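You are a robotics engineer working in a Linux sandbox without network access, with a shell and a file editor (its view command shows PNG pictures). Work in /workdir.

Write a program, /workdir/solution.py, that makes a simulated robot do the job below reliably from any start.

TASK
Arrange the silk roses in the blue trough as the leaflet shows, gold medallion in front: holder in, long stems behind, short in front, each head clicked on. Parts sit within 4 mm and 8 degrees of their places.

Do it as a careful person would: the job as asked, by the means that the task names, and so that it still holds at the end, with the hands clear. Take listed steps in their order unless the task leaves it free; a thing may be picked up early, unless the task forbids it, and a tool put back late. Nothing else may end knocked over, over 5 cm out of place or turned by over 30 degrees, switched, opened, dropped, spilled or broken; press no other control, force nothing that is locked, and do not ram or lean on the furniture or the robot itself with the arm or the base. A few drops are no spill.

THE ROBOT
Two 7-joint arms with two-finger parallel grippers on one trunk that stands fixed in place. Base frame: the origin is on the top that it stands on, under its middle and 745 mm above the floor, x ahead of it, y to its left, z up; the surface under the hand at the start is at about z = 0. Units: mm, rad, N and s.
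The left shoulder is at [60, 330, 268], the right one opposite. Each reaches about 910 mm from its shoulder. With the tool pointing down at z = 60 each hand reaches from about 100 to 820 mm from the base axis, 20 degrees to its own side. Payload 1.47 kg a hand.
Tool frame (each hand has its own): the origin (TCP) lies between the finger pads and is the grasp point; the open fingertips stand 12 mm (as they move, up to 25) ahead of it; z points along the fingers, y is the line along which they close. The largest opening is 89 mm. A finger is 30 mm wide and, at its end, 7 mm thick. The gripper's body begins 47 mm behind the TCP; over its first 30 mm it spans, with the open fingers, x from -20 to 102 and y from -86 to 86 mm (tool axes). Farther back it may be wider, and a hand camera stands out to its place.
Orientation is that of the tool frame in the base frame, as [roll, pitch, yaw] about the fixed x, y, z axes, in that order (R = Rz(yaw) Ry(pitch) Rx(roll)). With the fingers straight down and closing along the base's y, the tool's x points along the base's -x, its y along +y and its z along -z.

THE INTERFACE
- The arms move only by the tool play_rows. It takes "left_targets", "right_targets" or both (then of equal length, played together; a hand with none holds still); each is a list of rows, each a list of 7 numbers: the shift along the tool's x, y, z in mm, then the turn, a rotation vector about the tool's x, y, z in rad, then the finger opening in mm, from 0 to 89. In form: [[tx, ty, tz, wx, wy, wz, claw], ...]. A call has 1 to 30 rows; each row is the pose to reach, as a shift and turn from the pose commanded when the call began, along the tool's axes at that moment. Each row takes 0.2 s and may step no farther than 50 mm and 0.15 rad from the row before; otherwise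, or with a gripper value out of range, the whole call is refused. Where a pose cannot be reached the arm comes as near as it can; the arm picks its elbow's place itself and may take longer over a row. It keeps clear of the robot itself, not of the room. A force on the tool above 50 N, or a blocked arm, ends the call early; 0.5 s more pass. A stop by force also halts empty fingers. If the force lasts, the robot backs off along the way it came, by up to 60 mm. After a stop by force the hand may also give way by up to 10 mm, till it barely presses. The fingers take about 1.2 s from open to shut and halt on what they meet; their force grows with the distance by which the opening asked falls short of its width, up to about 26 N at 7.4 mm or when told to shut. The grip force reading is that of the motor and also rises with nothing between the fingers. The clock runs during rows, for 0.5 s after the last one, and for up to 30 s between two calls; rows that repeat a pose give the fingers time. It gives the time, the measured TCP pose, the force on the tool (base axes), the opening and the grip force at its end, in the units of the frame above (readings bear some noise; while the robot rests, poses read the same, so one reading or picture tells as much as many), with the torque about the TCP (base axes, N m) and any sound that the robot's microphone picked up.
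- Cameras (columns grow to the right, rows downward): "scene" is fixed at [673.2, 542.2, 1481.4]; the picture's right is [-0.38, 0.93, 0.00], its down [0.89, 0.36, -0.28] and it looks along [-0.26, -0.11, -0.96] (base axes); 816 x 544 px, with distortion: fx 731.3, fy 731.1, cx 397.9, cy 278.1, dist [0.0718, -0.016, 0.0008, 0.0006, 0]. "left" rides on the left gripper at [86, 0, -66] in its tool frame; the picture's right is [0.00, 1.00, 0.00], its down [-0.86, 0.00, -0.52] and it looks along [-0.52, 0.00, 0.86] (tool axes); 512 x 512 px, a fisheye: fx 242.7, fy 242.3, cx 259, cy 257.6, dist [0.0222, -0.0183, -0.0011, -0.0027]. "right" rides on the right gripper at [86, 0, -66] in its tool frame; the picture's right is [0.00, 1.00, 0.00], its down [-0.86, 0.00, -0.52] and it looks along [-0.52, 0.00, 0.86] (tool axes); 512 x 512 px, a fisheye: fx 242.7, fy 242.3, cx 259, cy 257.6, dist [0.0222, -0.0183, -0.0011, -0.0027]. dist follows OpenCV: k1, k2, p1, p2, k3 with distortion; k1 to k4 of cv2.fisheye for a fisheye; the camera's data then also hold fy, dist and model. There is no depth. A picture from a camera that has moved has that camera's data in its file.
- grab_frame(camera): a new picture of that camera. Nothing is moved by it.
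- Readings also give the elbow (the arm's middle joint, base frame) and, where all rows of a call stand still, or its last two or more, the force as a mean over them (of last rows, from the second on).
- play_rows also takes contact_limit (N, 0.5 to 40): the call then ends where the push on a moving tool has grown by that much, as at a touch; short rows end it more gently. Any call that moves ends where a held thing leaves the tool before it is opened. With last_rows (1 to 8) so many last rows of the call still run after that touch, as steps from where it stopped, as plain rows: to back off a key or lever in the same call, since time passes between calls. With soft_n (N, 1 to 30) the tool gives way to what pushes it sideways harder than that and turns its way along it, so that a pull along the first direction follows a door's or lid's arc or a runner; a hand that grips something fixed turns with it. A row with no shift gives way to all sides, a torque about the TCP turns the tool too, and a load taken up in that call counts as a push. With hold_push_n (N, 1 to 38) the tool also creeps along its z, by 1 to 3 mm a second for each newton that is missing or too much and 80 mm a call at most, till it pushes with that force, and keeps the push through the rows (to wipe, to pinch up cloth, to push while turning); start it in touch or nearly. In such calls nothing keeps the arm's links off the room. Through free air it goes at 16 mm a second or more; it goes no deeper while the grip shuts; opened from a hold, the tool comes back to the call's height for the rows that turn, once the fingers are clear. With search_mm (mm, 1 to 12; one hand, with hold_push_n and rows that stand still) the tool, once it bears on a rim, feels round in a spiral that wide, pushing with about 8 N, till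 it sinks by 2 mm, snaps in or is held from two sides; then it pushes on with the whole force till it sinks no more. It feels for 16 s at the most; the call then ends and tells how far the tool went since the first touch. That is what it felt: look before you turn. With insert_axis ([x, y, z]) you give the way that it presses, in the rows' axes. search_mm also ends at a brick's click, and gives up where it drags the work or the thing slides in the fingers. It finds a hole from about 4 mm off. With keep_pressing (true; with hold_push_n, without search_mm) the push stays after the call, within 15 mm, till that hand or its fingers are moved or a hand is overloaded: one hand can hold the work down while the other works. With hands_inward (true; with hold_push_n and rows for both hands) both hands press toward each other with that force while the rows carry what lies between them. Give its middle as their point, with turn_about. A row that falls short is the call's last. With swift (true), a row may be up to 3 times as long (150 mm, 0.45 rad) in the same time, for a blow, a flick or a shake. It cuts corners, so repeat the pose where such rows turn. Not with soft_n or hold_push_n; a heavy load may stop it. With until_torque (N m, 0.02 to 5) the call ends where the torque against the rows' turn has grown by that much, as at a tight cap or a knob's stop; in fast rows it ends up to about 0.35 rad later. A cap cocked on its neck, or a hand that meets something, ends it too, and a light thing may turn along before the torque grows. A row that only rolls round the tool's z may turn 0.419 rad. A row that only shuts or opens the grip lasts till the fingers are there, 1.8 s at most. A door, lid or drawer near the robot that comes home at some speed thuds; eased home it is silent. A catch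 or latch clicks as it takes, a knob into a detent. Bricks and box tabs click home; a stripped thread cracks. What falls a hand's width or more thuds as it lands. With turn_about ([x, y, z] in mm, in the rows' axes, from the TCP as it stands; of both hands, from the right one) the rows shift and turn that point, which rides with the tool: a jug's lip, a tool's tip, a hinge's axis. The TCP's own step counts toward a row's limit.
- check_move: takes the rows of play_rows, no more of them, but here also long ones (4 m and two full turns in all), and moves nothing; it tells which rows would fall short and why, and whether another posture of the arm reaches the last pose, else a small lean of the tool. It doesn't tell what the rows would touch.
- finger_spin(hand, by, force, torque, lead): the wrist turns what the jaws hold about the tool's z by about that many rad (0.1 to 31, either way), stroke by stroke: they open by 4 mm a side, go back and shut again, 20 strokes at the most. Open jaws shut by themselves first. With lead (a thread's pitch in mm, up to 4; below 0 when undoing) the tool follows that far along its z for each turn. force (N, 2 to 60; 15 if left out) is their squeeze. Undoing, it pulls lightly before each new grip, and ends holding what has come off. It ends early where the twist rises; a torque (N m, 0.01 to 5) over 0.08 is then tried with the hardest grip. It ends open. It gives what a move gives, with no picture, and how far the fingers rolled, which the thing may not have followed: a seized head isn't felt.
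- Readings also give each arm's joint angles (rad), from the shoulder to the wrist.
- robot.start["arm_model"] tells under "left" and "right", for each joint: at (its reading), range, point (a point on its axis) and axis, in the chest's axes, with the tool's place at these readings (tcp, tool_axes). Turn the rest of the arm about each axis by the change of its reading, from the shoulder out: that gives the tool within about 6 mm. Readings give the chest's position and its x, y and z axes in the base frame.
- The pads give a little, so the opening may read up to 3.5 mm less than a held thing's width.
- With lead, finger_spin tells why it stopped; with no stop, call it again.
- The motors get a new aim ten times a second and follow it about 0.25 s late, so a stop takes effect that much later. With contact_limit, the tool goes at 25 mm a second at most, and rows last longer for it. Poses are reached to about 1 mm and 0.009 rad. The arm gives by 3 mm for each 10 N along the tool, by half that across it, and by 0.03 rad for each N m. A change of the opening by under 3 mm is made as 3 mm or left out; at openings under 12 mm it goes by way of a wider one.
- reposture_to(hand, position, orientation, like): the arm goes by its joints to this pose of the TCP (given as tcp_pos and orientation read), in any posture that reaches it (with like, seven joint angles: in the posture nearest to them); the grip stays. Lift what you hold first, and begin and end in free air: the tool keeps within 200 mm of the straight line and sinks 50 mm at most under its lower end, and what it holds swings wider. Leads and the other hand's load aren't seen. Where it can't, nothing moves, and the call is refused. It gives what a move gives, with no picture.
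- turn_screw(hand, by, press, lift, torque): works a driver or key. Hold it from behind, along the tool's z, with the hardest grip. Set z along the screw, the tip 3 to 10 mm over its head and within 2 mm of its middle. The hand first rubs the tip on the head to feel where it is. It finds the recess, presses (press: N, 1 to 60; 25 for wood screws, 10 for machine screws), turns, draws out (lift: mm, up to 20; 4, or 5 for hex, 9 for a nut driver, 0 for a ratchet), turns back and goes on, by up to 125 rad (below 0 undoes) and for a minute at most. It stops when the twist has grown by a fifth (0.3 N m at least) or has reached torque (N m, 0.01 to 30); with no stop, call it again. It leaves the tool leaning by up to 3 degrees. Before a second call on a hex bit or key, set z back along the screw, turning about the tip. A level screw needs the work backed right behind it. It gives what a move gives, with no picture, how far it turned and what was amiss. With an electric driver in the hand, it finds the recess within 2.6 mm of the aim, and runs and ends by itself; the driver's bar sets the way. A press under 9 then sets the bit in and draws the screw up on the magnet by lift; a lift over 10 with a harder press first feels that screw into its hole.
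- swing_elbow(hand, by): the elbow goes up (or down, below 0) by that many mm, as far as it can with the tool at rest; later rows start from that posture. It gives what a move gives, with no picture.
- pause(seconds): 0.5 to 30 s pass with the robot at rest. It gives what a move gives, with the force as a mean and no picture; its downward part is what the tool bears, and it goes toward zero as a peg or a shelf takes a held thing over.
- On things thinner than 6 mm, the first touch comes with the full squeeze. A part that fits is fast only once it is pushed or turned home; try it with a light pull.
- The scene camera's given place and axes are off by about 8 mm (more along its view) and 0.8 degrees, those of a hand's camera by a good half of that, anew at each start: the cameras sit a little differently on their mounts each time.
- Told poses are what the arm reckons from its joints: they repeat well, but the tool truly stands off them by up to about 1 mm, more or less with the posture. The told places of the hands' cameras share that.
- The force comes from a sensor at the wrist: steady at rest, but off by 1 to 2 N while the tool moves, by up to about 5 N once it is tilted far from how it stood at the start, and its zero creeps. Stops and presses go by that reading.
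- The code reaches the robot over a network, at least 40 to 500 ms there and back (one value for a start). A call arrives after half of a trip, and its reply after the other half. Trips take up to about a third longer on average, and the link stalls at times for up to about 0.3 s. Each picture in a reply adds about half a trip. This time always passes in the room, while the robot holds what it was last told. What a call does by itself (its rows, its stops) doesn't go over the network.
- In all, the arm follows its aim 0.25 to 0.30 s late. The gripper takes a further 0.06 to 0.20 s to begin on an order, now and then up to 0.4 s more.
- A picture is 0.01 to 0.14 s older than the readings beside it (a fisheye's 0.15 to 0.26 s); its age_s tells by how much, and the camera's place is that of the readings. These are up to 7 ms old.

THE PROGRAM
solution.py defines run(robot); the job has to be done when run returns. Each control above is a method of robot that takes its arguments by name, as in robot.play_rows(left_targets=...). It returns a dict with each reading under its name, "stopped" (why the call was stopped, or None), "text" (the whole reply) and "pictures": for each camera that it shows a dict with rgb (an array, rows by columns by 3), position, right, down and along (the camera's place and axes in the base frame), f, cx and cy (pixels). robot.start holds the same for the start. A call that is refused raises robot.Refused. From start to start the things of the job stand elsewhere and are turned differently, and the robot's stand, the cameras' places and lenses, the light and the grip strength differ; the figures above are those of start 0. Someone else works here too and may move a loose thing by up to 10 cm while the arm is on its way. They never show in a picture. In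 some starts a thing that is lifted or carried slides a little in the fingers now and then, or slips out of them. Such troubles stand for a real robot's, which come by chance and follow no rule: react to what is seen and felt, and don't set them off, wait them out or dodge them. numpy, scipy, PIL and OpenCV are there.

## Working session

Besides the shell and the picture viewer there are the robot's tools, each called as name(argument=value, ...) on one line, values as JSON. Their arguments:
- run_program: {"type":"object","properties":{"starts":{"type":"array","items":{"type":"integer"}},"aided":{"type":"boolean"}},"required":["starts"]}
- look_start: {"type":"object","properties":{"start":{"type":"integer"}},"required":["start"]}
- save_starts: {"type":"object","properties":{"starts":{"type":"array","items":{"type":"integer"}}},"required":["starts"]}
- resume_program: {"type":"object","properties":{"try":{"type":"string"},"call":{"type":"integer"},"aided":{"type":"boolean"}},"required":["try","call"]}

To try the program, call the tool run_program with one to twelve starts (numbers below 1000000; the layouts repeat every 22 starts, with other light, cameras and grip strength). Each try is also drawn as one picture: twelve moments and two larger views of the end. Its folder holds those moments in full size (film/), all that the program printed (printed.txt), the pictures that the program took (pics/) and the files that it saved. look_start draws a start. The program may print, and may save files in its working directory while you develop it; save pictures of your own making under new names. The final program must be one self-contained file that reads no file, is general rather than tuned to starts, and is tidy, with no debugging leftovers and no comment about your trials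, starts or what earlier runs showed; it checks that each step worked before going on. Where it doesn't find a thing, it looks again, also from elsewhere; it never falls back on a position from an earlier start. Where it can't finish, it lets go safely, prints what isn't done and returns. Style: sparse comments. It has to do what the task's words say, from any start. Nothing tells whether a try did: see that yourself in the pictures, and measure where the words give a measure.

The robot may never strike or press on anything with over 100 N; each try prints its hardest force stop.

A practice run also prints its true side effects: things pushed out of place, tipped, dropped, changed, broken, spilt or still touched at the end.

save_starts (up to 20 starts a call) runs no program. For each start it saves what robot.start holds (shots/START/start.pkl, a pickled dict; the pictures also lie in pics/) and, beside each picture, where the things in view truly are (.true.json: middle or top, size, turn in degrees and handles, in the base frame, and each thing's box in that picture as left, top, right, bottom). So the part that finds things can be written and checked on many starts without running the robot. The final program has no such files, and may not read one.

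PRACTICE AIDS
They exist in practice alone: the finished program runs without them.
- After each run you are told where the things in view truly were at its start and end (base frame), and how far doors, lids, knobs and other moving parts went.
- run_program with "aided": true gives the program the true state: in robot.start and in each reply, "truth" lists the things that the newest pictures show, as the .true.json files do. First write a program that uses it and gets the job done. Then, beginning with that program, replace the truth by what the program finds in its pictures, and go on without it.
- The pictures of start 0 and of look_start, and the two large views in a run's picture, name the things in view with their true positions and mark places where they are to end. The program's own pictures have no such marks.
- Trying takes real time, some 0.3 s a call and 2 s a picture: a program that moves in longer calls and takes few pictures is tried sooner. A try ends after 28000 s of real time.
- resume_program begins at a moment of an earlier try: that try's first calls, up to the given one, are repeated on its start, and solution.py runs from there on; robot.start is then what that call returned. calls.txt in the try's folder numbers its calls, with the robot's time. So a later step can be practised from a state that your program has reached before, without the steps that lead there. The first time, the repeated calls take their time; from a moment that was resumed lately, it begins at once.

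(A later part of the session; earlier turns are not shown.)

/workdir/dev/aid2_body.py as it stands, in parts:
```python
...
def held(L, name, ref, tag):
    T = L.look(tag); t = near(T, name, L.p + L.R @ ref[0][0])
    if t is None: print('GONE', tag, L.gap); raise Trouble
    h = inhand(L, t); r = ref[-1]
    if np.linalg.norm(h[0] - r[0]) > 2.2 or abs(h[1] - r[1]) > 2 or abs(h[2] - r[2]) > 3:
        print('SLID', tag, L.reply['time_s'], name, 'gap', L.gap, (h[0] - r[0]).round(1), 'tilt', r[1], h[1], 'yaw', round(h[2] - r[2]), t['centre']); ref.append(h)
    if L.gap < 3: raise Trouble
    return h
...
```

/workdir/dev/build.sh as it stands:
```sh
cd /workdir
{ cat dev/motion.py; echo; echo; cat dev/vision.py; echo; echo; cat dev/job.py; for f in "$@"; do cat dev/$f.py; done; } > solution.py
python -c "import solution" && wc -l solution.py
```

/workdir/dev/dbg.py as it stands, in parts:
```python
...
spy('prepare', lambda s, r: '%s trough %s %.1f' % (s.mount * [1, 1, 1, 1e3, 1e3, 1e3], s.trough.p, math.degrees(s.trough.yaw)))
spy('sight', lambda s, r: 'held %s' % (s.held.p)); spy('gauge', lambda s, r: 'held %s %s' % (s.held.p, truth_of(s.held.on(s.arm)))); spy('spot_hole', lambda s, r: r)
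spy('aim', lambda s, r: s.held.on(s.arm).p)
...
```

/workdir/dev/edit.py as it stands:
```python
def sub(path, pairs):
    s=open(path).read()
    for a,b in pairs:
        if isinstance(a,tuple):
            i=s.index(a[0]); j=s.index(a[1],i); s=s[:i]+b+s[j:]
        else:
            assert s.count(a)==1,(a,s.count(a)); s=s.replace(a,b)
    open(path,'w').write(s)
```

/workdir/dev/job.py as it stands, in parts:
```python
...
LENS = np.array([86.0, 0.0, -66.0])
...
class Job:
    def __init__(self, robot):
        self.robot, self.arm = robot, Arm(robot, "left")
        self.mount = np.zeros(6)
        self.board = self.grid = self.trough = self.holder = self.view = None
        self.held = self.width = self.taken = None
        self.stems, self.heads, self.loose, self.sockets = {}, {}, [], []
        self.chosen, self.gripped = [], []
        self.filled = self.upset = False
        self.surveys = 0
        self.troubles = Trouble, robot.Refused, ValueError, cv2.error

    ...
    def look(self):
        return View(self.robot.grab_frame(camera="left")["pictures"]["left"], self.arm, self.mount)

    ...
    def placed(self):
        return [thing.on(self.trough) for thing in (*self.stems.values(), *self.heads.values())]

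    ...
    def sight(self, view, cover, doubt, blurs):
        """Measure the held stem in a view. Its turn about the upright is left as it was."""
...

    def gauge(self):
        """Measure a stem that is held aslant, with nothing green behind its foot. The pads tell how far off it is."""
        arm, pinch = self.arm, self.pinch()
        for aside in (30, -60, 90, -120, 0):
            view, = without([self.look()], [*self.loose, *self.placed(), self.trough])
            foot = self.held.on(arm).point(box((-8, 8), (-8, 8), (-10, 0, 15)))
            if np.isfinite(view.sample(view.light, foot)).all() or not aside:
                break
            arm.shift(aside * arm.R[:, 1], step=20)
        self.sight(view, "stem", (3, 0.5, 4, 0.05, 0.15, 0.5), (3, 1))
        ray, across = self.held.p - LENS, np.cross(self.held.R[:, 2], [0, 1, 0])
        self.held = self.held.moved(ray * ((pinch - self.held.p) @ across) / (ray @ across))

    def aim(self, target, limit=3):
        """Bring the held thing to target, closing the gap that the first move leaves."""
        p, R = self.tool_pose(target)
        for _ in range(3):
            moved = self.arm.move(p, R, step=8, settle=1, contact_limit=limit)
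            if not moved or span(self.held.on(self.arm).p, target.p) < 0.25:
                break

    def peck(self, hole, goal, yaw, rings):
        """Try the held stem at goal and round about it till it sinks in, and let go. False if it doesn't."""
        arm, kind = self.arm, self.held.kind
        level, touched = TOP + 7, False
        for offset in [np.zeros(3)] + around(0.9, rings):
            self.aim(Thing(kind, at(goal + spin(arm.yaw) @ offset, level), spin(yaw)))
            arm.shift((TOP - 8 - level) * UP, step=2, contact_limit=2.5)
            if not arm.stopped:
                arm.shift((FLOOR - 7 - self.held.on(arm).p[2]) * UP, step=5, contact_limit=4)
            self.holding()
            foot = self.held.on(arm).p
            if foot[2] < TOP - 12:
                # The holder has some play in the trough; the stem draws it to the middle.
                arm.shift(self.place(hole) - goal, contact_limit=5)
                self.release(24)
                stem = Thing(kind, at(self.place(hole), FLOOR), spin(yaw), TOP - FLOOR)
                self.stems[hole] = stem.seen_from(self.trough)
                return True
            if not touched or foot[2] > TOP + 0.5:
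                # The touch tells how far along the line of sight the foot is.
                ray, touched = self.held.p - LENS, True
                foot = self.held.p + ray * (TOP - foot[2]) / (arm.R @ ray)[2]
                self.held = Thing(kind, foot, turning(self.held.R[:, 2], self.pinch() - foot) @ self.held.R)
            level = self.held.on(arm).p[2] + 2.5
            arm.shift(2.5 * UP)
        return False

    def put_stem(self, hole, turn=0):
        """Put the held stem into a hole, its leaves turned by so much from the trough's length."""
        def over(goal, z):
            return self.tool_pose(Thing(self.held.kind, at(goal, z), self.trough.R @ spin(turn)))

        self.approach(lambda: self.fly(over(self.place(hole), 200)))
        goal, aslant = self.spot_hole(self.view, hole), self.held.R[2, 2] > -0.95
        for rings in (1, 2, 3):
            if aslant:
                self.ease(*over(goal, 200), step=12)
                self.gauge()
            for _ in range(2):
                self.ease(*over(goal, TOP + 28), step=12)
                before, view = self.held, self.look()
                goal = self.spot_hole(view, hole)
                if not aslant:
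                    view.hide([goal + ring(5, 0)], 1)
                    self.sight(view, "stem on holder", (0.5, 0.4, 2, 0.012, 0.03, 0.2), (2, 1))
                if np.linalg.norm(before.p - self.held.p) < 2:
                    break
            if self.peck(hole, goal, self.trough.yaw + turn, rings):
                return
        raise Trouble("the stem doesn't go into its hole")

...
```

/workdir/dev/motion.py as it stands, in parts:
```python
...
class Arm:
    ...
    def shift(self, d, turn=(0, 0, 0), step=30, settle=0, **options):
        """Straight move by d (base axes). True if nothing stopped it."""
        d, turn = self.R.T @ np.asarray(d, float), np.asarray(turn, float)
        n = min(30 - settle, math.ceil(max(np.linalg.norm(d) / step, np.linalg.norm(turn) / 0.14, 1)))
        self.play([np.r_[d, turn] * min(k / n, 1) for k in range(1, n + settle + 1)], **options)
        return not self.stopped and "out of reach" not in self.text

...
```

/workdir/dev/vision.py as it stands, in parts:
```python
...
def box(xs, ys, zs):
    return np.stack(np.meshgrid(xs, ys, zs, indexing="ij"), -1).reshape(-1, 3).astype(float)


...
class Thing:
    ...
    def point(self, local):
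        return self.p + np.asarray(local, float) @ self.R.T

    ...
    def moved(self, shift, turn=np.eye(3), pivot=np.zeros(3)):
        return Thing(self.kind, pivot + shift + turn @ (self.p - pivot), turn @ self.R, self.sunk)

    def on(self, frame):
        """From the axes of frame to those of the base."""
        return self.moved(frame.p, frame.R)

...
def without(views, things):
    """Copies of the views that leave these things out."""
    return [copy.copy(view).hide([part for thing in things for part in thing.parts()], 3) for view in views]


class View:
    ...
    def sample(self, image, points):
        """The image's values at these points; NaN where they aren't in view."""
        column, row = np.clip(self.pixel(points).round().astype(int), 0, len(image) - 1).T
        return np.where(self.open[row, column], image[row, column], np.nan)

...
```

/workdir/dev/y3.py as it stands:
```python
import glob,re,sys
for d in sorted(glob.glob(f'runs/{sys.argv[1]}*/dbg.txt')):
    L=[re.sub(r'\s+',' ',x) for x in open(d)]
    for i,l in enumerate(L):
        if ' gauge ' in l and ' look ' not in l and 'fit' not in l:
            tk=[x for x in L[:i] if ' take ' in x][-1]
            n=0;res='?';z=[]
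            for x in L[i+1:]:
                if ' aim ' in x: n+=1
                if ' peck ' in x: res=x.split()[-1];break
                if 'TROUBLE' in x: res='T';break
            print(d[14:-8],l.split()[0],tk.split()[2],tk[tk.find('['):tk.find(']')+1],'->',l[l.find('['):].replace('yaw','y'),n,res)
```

View /tmp/a.png

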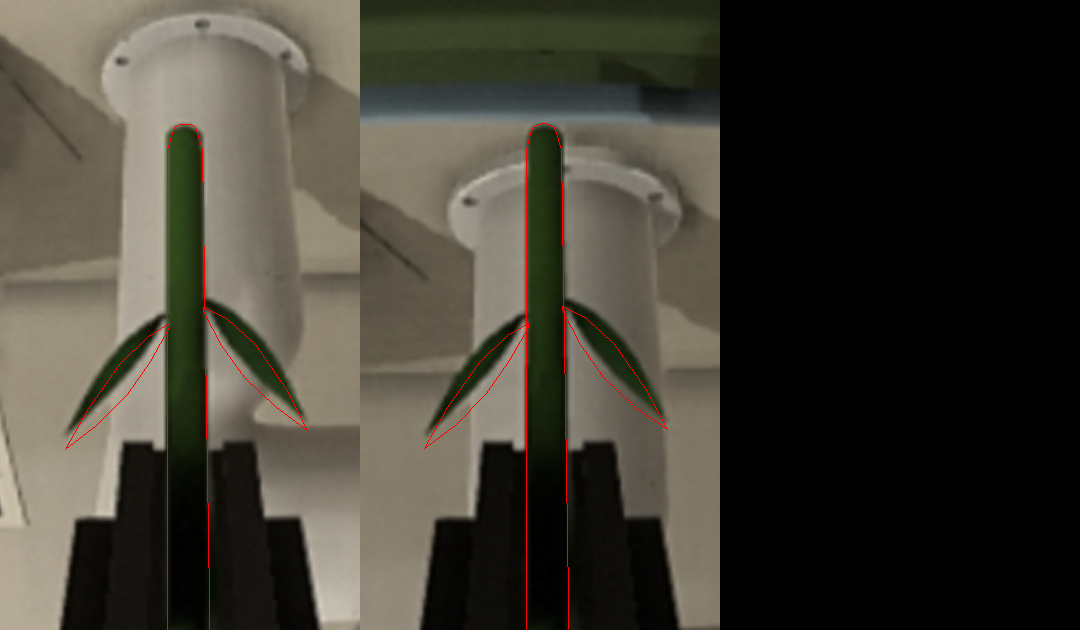

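```bash
cd /workdir/dev; cat > /tmp/e.py <<'E'
from edit import sub
sub('job.py',[
('self.filled = self.upset = False','self.filled = self.upset = self.firm = False'),
(('    def gauge(self):','    def aim(self'),
'''    def gauge(self):
        """Measure a stem that is held aslant. Its grip stays trusted unless it has clearly turned in the fingers."""
        arm, gripped, pinch = self.arm, self.held, self.pinch()
        for aside in (30, -60, 90, -120, 0):
            view, = without([self.look()], [*self.loose, *self.placed(), self.trough])
            foot = gripped.on(arm).point(box(*[np.arange(-8, 9, 2)] * 2, (-10, 0, 15)))
            if np.isfinite(view.sample(view.light, foot)).all() or not aside:
                break
            arm.shift(aside * arm.R[:, 1], step=20)
        self.sight(view, "stem", (3, 0.5, 4, 0.05, 0.15, 0.5), (3, 1))
        ray, across = self.held.p - LENS, np.cross(self.held.R[:, 2], [0, 1, 0])
        self.firm = self.firm and abs(across @ gripped.R[:, 2]) < 0.08
        if self.firm:
            self.held = gripped
            self.sight(view, "stem", (0, 0.5, 3, 0.05, 0, 0.5), (3, 1))
        else:
            self.held = self.held.moved(ray * ((pinch - self.held.p) @ across) / (ray @ across))

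'''),
('''                # The touch tells how far along the line of sight the foot is.
                ray, touched = self.held.p - LENS, True
''','''                # The touch tells how far along the stem, or else along the line of sight, the foot is.
                ray, touched = self.held.R[:, 2] if self.firm else self.held.p - LENS, True
'''),
('''        for rings in (1, 2, 3):
            if aslant:
''','''        for rings in (1, 2, 3):
            self.firm = aslant and rings == 1
            if aslant:
'''),
])
E
PYTHONPATH=. python /tmp/e.py; sed -i "s/spy('gauge', lambda s, r: 'held %s %s' % (s.held.p, truth_of(s.held.on(s.arm))))/spy('gauge', lambda s, r: 'held %s %s %s' % (s.held.p, truth_of(s.held.on(s.arm)), 'FIRM' * int(s.firm)))/" dbg.py; cd ..; sh dev/build.sh dbg drop; grep -B12 "TROUBLE the arm met" runs/073_start1006/dbg.txt | tr -s ' ' | cut -c1-220 | tail -5
```

```text
1526 solution.py
1122.6 put_stem 
1136.9 stand_up 
1138.2 look 95 check_stem<plant [328.4 291.2 225.4] 1.57 23.6
1148.9 X [475.1 282.8 470.5] [ 1.1 -0.7 -0.6] ['the left upper arm leant on something, up to 53 N', 'stopped (left hand): the arm was blocked (upper arm on something outside); the commanded pose is now the measured one']
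1148.9 TROUBLE the arm met something on its way
```

run_program(starts=[1004,1006,1017,1020], aided=true)

```text
start 1004: the program ran to its end; ended at 955 s after 500 calls; force stops 0; side effects: none; picture: runs/074_start1004/film.png
truly, at the start (base frame, mm): blue flower trough middle [311.0, 327.0, 47.0], turned 91.0 degrees; green stem holder middle [456.0, 330.0, 43.0], turned 91.0 degrees; long rose stem middle [281.0, -21.0, 22.0], turned 55.0 degrees; long rose stem middle [291.0, 72.0, 73.0], turned -179.0 degrees; long rose stem middle [289.0, 147.0, 73.0], turned -179.0 degrees; short rose stem middle [422.0, -1.0, 56.0], turned -179.0 degrees; short rose stem middle [421.0, 74.0, 56.0], turned -179.0 degrees; short rose stem middle [419.0, 149.0, 56.0], turned -179.0 degrees; white silk rose middle [411.0, 586.0, 42.0], turned 91.0 degrees; red silk rose middle [292.0, 502.0, 42.0], turned 91.0 degrees; white silk rose middle [289.0, 666.0, 42.0], turned 91.0 degrees; pink silk rose middle [412.0, 504.0, 42.0], turned 91.0 degrees; yellow silk rose middle [409.0, 668.0, 42.0], turned 91.0 degrees; pink silk rose middle [291.0, 584.0, 42.0], turned 91.0 degrees; rose leaflet middle [9.0, 658.0, 133.0], turned 89.0 degrees; brown work board middle [356.0, 328.0, 16.0], turned 91.0 degrees
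truly, at the end (base frame, mm): blue flower trough middle [311.0, 327.0, 47.0], turned 91.0 degrees; green stem holder middle [311.0, 326.0, 70.0], turned 91.0 degrees; long rose stem middle [281.0, 392.0, 108.0], turned -88.0 degrees; long rose stem middle [282.0, 327.0, 108.0], turned 91.0 degrees; long rose stem middle [284.0, 260.0, 108.0], turned 92.0 degrees; short rose stem middle [340.0, 261.0, 91.0], turned 92.0 degrees; short rose stem middle [338.0, 393.0, 91.0], turned 91.0 degrees; short rose stem middle [339.0, 327.0, 91.0], turned 91.0 degrees; white silk rose middle [411.0, 586.0, 42.0], turned 91.0 degrees; red silk rose middle [293.0, 502.0, 42.0], turned 91.0 degrees; white silk rose middle [289.0, 666.0, 42.0], turned 91.0 degrees; pink silk rose middle [412.0, 504.0, 42.0], turned 91.0 degrees; yellow silk rose middle [409.0, 668.0, 42.0], turned 91.0 degrees; pink silk rose middle [291.0, 584.0, 42.0], turned 91.0 degrees; brown work board middle [356.0, 328.0, 16.0], turned 91.0 degrees
long stem: it slipped out of the fingers (long)
long stem: the stem has moved
short stem: it slipped out of the fingers (short)

start 1006: the program ran to its end; ended at 1074 s after 469 calls; force stops 0; side effects: none; picture: runs/074_start1006/film.png
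truly, at the start (base frame, mm): blue flower trough middle [300.0, 312.0, 47.0], turned 90.0 degrees; green stem holder middle [445.0, 312.0, 43.0], turned 90.0 degrees; long rose stem middle [276.0, -19.0, 73.0], turned -180.0 degrees; long rose stem middle [276.0, 56.0, 73.0], turned -180.0 degrees; long rose stem middle [275.0, 131.0, 73.0], turned -180.0 degrees; short rose stem middle [471.0, -80.0, 11.0], turned 58.0 degrees; short rose stem middle [406.0, 57.0, 56.0], turned -180.0 degrees; short rose stem middle [405.0, 132.0, 56.0], turned -180.0 degrees; white silk rose middle [404.0, 569.0, 42.0], turned 90.0 degrees; red silk rose middle [284.0, 486.0, 42.0], turned 90.0 degrees; white silk rose middle [283.0, 650.0, 42.0], turned 90.0 degrees; pink silk rose middle [404.0, 487.0, 42.0], turned 90.0 degrees; yellow silk rose middle [403.0, 651.0, 42.0], turned 90.0 degrees; pink silk rose middle [284.0, 568.0, 42.0], turned 90.0 degrees; brown work board middle [345.0, 312.0, 16.0], turned 90.0 degrees
truly, at the end (base frame, mm): blue flower trough middle [300.0, 312.0, 47.0], turned 90.0 degrees; green stem holder middle [299.0, 311.0, 70.0], turned 90.0 degrees; long rose stem middle [271.0, 244.0, 108.0], turned 90.0 degrees; long rose stem middle [270.0, 377.0, 108.0], turned 90.0 degrees; long rose stem middle [270.0, 311.0, 108.0], turned 90.0 degrees; short rose stem middle [326.0, 377.0, 91.0], turned -90.0 degrees; short rose stem middle [326.0, 245.0, 91.0], turned 90.0 degrees; short rose stem middle [327.0, 310.0, 91.0], turned 90.0 degrees; white silk rose middle [404.0, 569.0, 42.0], turned 90.0 degrees; red silk rose middle [284.0, 486.0, 42.0], turned 90.0 degrees; white silk rose middle [283.0, 650.0, 42.0], turned 90.0 degrees;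 pink silk rose middle [404.0, 487.0, 42.0], turned 90.0 degrees; yellow silk rose middle [403.0, 651.0, 42.0], turned 90.0 degrees; pink silk rose middle [284.0, 568.0, 42.0], turned 90.0 degrees; brown work board middle [345.0, 312.0, 16.0], turned 90.0 degrees
long stem: it slipped out of the fingers (long)
short stem: it slipped out of the fingers (short)
short stem: it slipped out of the fingers (short)

start 1017: the program ran to its end; ended at 1146 s after 580 calls; force stops 0; side effects: none; picture: runs/074_start1017/film.png
truly, at the start (base frame, mm): blue flower trough middle [303.0, 328.0, 47.0], turned 86.0 degrees; green stem holder middle [448.0, 319.0, 43.0], turned 86.0 degrees; long rose stem middle [257.0, 0.0, 73.0], turned 176.0 degrees; long rose stem middle [261.0, 75.0, 73.0], turned 176.0 degrees; long rose stem middle [266.0, 150.0, 73.0], turned 176.0 degrees; short rose stem middle [386.0, -8.0, 56.0], turned 176.0 degrees; short rose stem middle [391.0, 67.0, 56.0], turned 176.0 degrees; short rose stem middle [396.0, 142.0, 56.0], turned 176.0 degrees; white silk rose middle [425.0, 578.0, 42.0], turned 86.0 degrees; red silk rose middle [299.0, 504.0, 42.0], turned 86.0 degrees; white silk rose middle [310.0, 667.0, 42.0], turned 86.0 degrees; pink silk rose middle [419.0, 496.0, 42.0], turned 86.0 degrees; yellow silk rose middle [430.0, 660.0, 42.0], turned 86.0 degrees; pink silk rose middle [305.0, 586.0, 42.0], turned 86.0 degrees; brown work board middle [348.0, 325.0, 16.0], turned 86.0 degrees; rose leaflet middle [-4.0, 623.0, 133.0], turned 104.0 degrees
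truly, at the end (base frame, mm): blue flower trough middle [303.0, 328.0, 47.0], turned 86.0 degrees; green stem holder middle [301.0, 328.0, 70.0], turned 86.0 degrees; long rose stem middle [277.0, 396.0, 108.0], turned 87.0 degrees; long rose stem middle [269.0, 263.0, 108.0], turned -93.0 degrees; long rose stem middle [274.0, 330.0, 108.0], turned 86.0 degrees; short rose stem middle [324.0, 260.0, 91.0], turned 88.0 degrees; short rose stem middle [334.0, 391.0, 91.0], turned 86.0 degrees; short rose stem middle [329.0, 325.0, 91.0], turned 85.0 degrees; white silk rose middle [425.0, 578.0, 42.0], turned 86.0 degrees; red silk rose middle [299.0, 504.0, 42.0], turned 86.0 degrees; white silk rose middle [310.0, 667.0, 42.0], turned 86.0 degrees; pink silk rose middle [419.0, 496.0, 42.0], turned 86.0 degrees; yellow silk rose middle [430.0, 660.0, 42.0], turned 86.0 degrees; pink silk rose middle [305.0, 586.0, 42.0], turned 86.0 degrees; brown work board middle [348.0, 325.0, 16.0], turned 86.0 degrees
holder: the hand touched something
long stem: it slipped out of the fingers (long)
long stem: it slipped out of the fingers (long)
short stem: it slipped out of the fingers (short)

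start 1020: the program ran to its end; ended at 944 s after 493 calls; force stops 0; side effects: none; picture: runs/074_start1020/film.png
truly, at the start (base frame, mm): blue flower trough middle [307.0, 278.0, 47.0], turned 90.0 degrees; green stem holder middle [452.0, 278.0, 43.0], turned 90.0 degrees; long rose stem middle [283.0, -52.0, 73.0], turned -180.0 degrees; long rose stem middle [283.0, 23.0, 73.0], turned -180.0 degrees; long rose stem middle [283.0, 98.0, 73.0], turned -180.0 degrees; short rose stem middle [413.0, -52.0, 56.0], turned -180.0 degrees; short rose stem middle [413.0, 23.0, 56.0], turned -180.0 degrees; short rose stem middle [413.0, 98.0, 56.0], turned -180.0 degrees; white silk rose middle [411.0, 535.0, 42.0], turned 90.0 degrees; red silk rose middle [291.0, 453.0, 42.0], turned 90.0 degrees; white silk rose middle [291.0, 617.0, 42.0], turned 90.0 degrees; pink silk rose middle [411.0, 453.0, 42.0], turned 90.0 degrees; yellow silk rose middle [411.0, 617.0, 42.0], turned 90.0 degrees; pink silk rose middle [291.0, 535.0, 42.0], turned 90.0 degrees; brown work board middle [352.0, 278.0, 16.0], turned 90.0 degrees
truly, at the end (base frame, mm): blue flower trough middle [307.0, 278.0, 47.0], turned 90.0 degrees; green stem holder middle [306.0, 278.0, 70.0], turned 90.0 degrees; long rose stem middle [278.0, 212.0, 108.0], turned 90.0 degrees; long rose stem middle [278.0, 344.0, 108.0], turned 93.0 degrees; long rose stem middle [278.0, 278.0, 108.0], turned -90.0 degrees; short rose stem middle [335.0, 343.0, 91.0], turned 90.0 degrees; short rose stem middle [334.0, 278.0, 91.0], turned 90.0 degrees; short rose stem middle [334.0, 212.0, 91.0], turned -88.0 degrees; white silk rose middle [411.0, 535.0, 42.0], turned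 90.0 degrees; red silk rose middle [291.0, 453.0, 42.0], turned 90.0 degrees; white silk rose middle [291.0, 617.0, 42.0], turned 90.0 degrees; pink silk rose middle [411.0, 453.0, 42.0], turned 90.0 degrees; yellow silk rose middle [411.0, 617.0, 42.0], turned 90.0 degrees; pink silk rose middle [291.0, 535.0, 42.0], turned 90.0 degrees; brown work board middle [352.0, 278.0, 16.0], turned 90.0 degrees
long stem: it slipped out of the fingers (long)
short stem: it slipped out of the fingers (short)
```

```bash
cd /workdir; python dev/y3.py 074
```

```text
1004 477.1 long [47.45 -0. 92.71] -> [47.14 0.4 92.31] err [ 2. -0.89 -1.66] y 4.6 tilt 0.1/0 FIRM  1 True
1004 687.7 long [47. -0. 92.68] -> [47.96 1.14 94.16] err [ 0.66 0.01 -2.28] y -176.7 tilt 1.6/1 FIRM  1 True
1006 761.2 short [42.5 -0. 83.67] -> [41.09 -1.68 81.61] err [2.63 0.38 0.31] y -0.5 tilt 0.7/1 FIRM  1 True
1006 987.1 short [44.31 0. 84.25] -> [43.48 -1.62 82.99] err [ 2.07 0.28 -0.29] y 0.0 tilt 1.0/1 FIRM  1 True
1017 399.4 long [48.27 0. 92.04] -> [48.03 -1.17 91.96] err [ 2.26 2.03 -0.75] y -175.3 tilt 1.1/0 FIRM  8 False
1017 458.7 long [48.27 0. 92.04] -> [43.92 -0.34 92.54] err [1.92 1.16 1.14] y -175.3 tilt 2.3/1  1 True
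1017 796.7 long [47.86 0. 92.14] -> [47.12 -1.24 91.1 ] err [ 1.98 0.18 -1.26] y 4.7 tilt 0.6/0 FIRM  1 True
1017 1076.3 short [44.29 0. 84.63] -> [42.97 -1.85 82.69] err [ 2.84 1.27 -0.95] y -1.7 tilt 0.8/0 FIRM  1 True
1020 358.7 long [47.7 0. 92.18] -> [47.37 -0.54 91.72] err [ 1.72 -0.29 -1.66] y 4.8 tilt 0.5/1 FIRM  2 True
1020 856.8 short [42.68 0. 85.73] -> [42.64 0.51 85.53] err [ 0.77 -0.19 -1.49] y -14.1 tilt 0.4/0 FIRM  1 True
```

```bash
cd /workdir; ls; ls runs | tail -30; wc -l dev/*.py; cat dev/build.sh
```

```text
dbg.txt
dev
pics
runs
shots
solution.py
start0
v
068_start674
068_start680
069_start14
069_start36
069_start58
069_start674
069_start696
069_start718
070_start660
070_start669
070_start671
070_start680
071_start1004
071_start1006
071_start1009
071_start1013
071_start1017
071_start1020
071_start3
071_start42
072_start1020
073_start1004
073_start1006
073_start1017
073_start1020
073_start3
074_start1004
074_start1006
074_start1017
074_start1020
     5 dev/a1.py
    28 dev/a2.py
     9 dev/a3.py
    12 dev/a4.py
    19 dev/a5.py
    14 dev/a6.py
    22 dev/a7.py
    16 dev/a8.py
    11 dev/a9.py
   156 dev/aid.py
   142 dev/aid2_body.py
    26 dev/b1.py
    19 dev/b2.py
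    26 dev/b3.py
    26 dev/b4.py
    32 dev/cam.py
    14 dev/data.py
    64 dev/dbg.py
    22 dev/drop.py
    26 dev/e1.py
    50 dev/e10.py
    36 dev/e11.py
   139 dev/e12.py
    84 dev/e2.py
   175 dev/e3.py
    83 dev/e4.py
    10 dev/e5.py
    17 dev/e6.py
    27 dev/e7.py
    38 dev/e8.py
    28 dev/e9.py
     8 dev/edit.py
    19 dev/final.py
    16 dev/hd.py
    29 dev/hdrop.py
     9 dev/hold.py
    34 dev/hprobe.py
   854 dev/job.py
    28 dev/judge.py
    45 dev/kin.py
     8 dev/lay.py
     6 dev/lean.py
    18 dev/mont.py
   177 dev/motion.py
    12 dev/off.py
     4 dev/only.py
    15 dev/pk.py
    14 dev/pk2.py
    12 dev/pk3.py
    13 dev/res.py
     4 dev/t1.py
    23 dev/t10.py
    11 dev/t11.py
    14 dev/t2.py
    16 dev/t3.py
     9 dev/t4.py
    21 dev/t5.py
    17 dev/t6.py
    14 dev/t7.py
    19 dev/t8.py
    22 dev/t9.py
    10 dev/tmp.py
    18 dev/u1.py
    33 dev/u10.py
     9 dev/u2.py
    16 dev/u3.py
    28 dev/u4.py
    14 dev/u5.py
    12 dev/u6.py
    22 dev/u7.py
     8 dev/u8.py
    18 dev/u9.py
   188 dev/vis0.py
   405 dev/vision.py
    18 dev/vl.py
     5 dev/w1.py
    14 dev/w10.py
    18 dev/w11.py
    12 dev/w12.py
    16 dev/w13.py
    18 dev/w14.py
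    17 dev/w15.py
     8 dev/w16.py
    18 dev/w2.py
    30 dev/w3.py
    16 dev/w4.py
    13 dev/w5.py
    22 dev/w6.py
    13 dev/w7.py
    11 dev/w8.py
    17 dev/w9.py
    12 dev/x1.py
    10 dev/x2.py
    13 dev/x3.py
   159 dev/x4.py
    13 dev/x5.py
    11 dev/x6.py
    15 dev/x7.py
   342 dev/x8.py
    33 dev/x9.py
    77 dev/xlib.py
    17 dev/y1.py
    29 dev/y2.py
    12 dev/y3.py
    16 dev/y4.py
    15 dev/y5.py
    13 dev/y6.py
    17 dev/y7.py
     8 dev/y8.py
    42 dev/y9.py
    28 dev/z1.py
    25 dev/z10.py
     9 dev/z2.py
    11 dev/z3.py
    21 dev/z4.py
    34 dev/z5.py
    20 dev/z6.py
    15 dev/z7.py
     9 dev/z8.py
    37 dev/z9.py
  4977 total
cd /workdir
{ cat dev/motion.py; echo; echo; cat dev/vision.py; echo; echo; cat dev/job.py; for f in "$@"; do cat dev/$f.py; done; } > solution.py
python -c "import solution" && wc -l solution.py
```

```bash
cd /workdir; cat dev/motion.py
```

```text
"""Arrange the silk roses in the blue trough with the left arm and its camera. Units: mm, rad, N."""
import copy
import itertools
import math

import cv2
import numpy as np
from scipy.optimize import least_squares
from scipy.spatial.transform import Rotation as Rot

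PI = math.pi
UP = np.array([0.0, 0.0, 1.0])


def wrap(a, period=2 * PI):
    return (a + period / 2) % period - period / 2


def way(a):
    return np.array([math.cos(a), math.sin(a), 0.0])


def at(p, z):
    return np.array([p[0], p[1], z], float)


def span(a, b):
    return math.hypot(a[0] - b[0], a[1] - b[1])


def down(yaw):
    """Tool axes with the fingers straight down and the camera's side toward yaw."""
    return np.column_stack([way(yaw), way(yaw - PI / 2), -UP])


def turning(a, b):
    """The shortest turn from direction a to direction b."""
    axis = np.cross(a, b)
    return Rot.from_rotvec(axis / max(np.linalg.norm(axis), 1e-9) * math.atan2(np.linalg.norm(axis), a @ b)).as_matrix()


def bearing(d):
    return math.atan2(d[1], d[0])


class Trouble(Exception):
    pass


class Chain:
    """Kinematics of one arm, used to keep its elbow out of the room behind the robot."""

    def __init__(self, start, side):
        model, chest = start["arm_model"][side], np.array(start["chest position"])
        self.zero, self.limits = np.array(model["at"]), np.array(model["range"])
        self.points, self.tcp = np.array(model["point"]) + chest, np.array(model["tcp"]) + chest
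        self.axes = np.array([a / np.linalg.norm(a) for a in np.array(model["axis"])])
        self.tool = np.array(model["tool_axes"]).T
        self.shoulder, self.ahead = self.points[0], way(0)

    def forward(self, q):
        R, t, points, axes = np.eye(3), np.zeros(3), [], []
        turns = Rot.from_rotvec(self.axes * (q - self.zero)[:, None]).as_matrix()
        for p, a, turn in zip(self.points, self.axes, turns):
            points.append(R @ p + t)
            axes.append(R @ a)
            t, R = t + R @ (p - turn @ p), R @ turn
        return R @ self.tcp + t, R @ self.tool, np.array(points), np.array(axes)

    def solve(self, p, R, q):
        """Joint angles near q for a pose; None if there are none. The wrist rolls only for a tilted tool."""
        for _ in range(40):
            here, turned, points, axes = self.forward(q)
            error = np.r_[p - here, 300 * Rot.from_matrix(R @ turned.T).as_rotvec()]
            if np.linalg.norm(error) < 0.5:
                q = np.r_[q[:6], wrap(q[6])]
                room = np.minimum(q - self.limits[:, 0], self.limits[:, 1] - q)
                return q if room.min() > 0.05 and room[6] > 0.15 and q[3] > 0.6 else None
            J = np.vstack([np.cross(axes, here - points).T, 300 * axes.T])
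            J[:, 4 if R[2, 2] < -0.98 else 2] = 0
            step = J.T @ np.linalg.solve(J @ J.T + 25 * np.eye(6), error)
            q = q + step / max(1.0, np.abs(step).max() / 0.3)
        return None

    def postures(self, p, R):
        """Postures for a pose that keep the camera off the robot's columns and the elbow forward."""
        if min(span(p + 90 * R[:, 0], column) for column in ((0, 0), self.shoulder)) < 110:
            return []
        outward = bearing(p - self.shoulder)
        roll = bearing(R[:, 0]) - outward
        found = []
        for q5, q6, q7 in ((2.95, -1.2, roll - PI), (0.0, 1.2, roll)):
            for lean in (-0.35, 0.35):
                q = self.solve(p, R, np.array([-outward, lean, 0.0, 2.1, q5, q6, q7]))
                if q is not None and abs(q[2]) < 1.9:
                    found.append(q)
        return [q for q in found if ((self.forward(q)[2][2:4] - self.shoulder) @ self.ahead).min() > -175]

    def lowest(self, q0, q1):
        return min(self.forward(q0 + t * (q1 - q0))[0][2] for t in np.linspace(0, 1, 11))


class Arm:
    def __init__(self, robot, side):
        self.robot, self.side = robot, side
        self.chain = Chain(robot.start, side)
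        self.read(robot.start)
        self.claw, self.wrist = 89.0, np.sign(self.q[5])

    def read(self, reply):
        get = lambda key: np.array(reply[f"{self.side}_{key}"], float)
        self.p, self.q, self.force = get("tcp_pos"), get("joint angles"), get("ft_force")
        self.R = Rot.from_euler("xyz", get("orientation")).as_matrix()
        self.yaw = bearing(self.R[:, 0])
        self.gap, self.text, self.stopped = float(get("finger_gap")), reply["text"], reply["stopped"]

    def play(self, rows, **options):
        rows = [[float(v) for v in row] + [float(self.claw)] for row in rows]
        self.read(self.robot.play_rows(**{f"{self.side}_targets": rows}, **options))

    def shift(self, d, turn=(0, 0, 0), step=30, settle=0, **options):
        """Straight move by d (base axes). True if nothing stopped it."""
        d, turn = self.R.T @ np.asarray(d, float), np.asarray(turn, float)
        n = min(30 - settle, math.ceil(max(np.linalg.norm(d) / step, np.linalg.norm(turn) / 0.14, 1)))
        self.play([np.r_[d, turn] * min(k / n, 1) for k in range(1, n + settle + 1)], **options)
        return not self.stopped and "out of reach" not in self.text

    def move(self, p, R=None, **options):
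        R = down(self.yaw) if R is None else R
        return self.shift(p - self.p, Rot.from_matrix(self.R.T @ R).as_rotvec(), **options)

    def can_move(self, p):
        """Whether a straight move to p stays in reach and off the robot itself."""
        row = [float(v) for v in (*self.R.T @ (p - self.p), 0, 0, 0, self.claw)]
        return "fall short" not in self.robot.check_move(**{f"{self.side}_targets": [row]})["text"]

    def grip(self, claw):
        self.claw = claw
        self.play([np.zeros(6)] * 2)

    def swing(self, q, floor, splits=3):
        """Go by the joints to posture q, in shorter hops where one would dip or is refused."""
        p, R = self.chain.forward(q)[:2]
        if not splits or self.chain.lowest(self.q, q) > floor - 12:
            try:
                self.read(self.robot.reposture_to(
                    hand=self.side, position=p.tolist(), like=q.tolist(),
                    orientation=Rot.from_matrix(R).as_euler("xyz").tolist()))
                return not self.stopped and np.linalg.norm(self.p - p) < 15
            except self.robot.Refused:
                if not splits:
                    return False
        half = (self.q + q) / 2
        p, R = self.chain.forward(half)[:2]
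        raised = self.chain.solve(at(p, max(p[2], floor)), R, half)
        return self.swing(half if raised is None else raised, floor, splits - 1) and self.swing(q, floor, splits - 1)

    def travel(self, p, R):
        """Go through free air to a pose, in a posture that keeps the elbow clear."""
        floor = min(self.p[2], p[2])
        cost = lambda q: (q[5] * self.wrist < 0, np.abs(q - self.q)[:4].max())
        for q in sorted(self.chain.postures(p, R), key=cost):
            if (q[5] * self.q[5] > 0 or self.turn_wrist()) and self.swing(q, floor):
                return True
            if self.stopped:
                break
        return False

    def turn_wrist(self):
        """Turn the wrist over, in the free air ahead. Turned over, it lets the elbow stay farther forward."""
        chain = self.chain
        options = chain.postures(chain.shoulder + 350 * chain.ahead + 60 * UP, down(bearing(chain.ahead) + PI / 2))
        for sign in (np.sign(self.q[5]), -np.sign(self.q[5])):
            q = min((q for q in options if q[5] * sign > 0), key=lambda q: np.abs(q - self.q)[:4].max())
            if not self.swing(q, min(self.p[2], 280)):
                return False
        return True
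```

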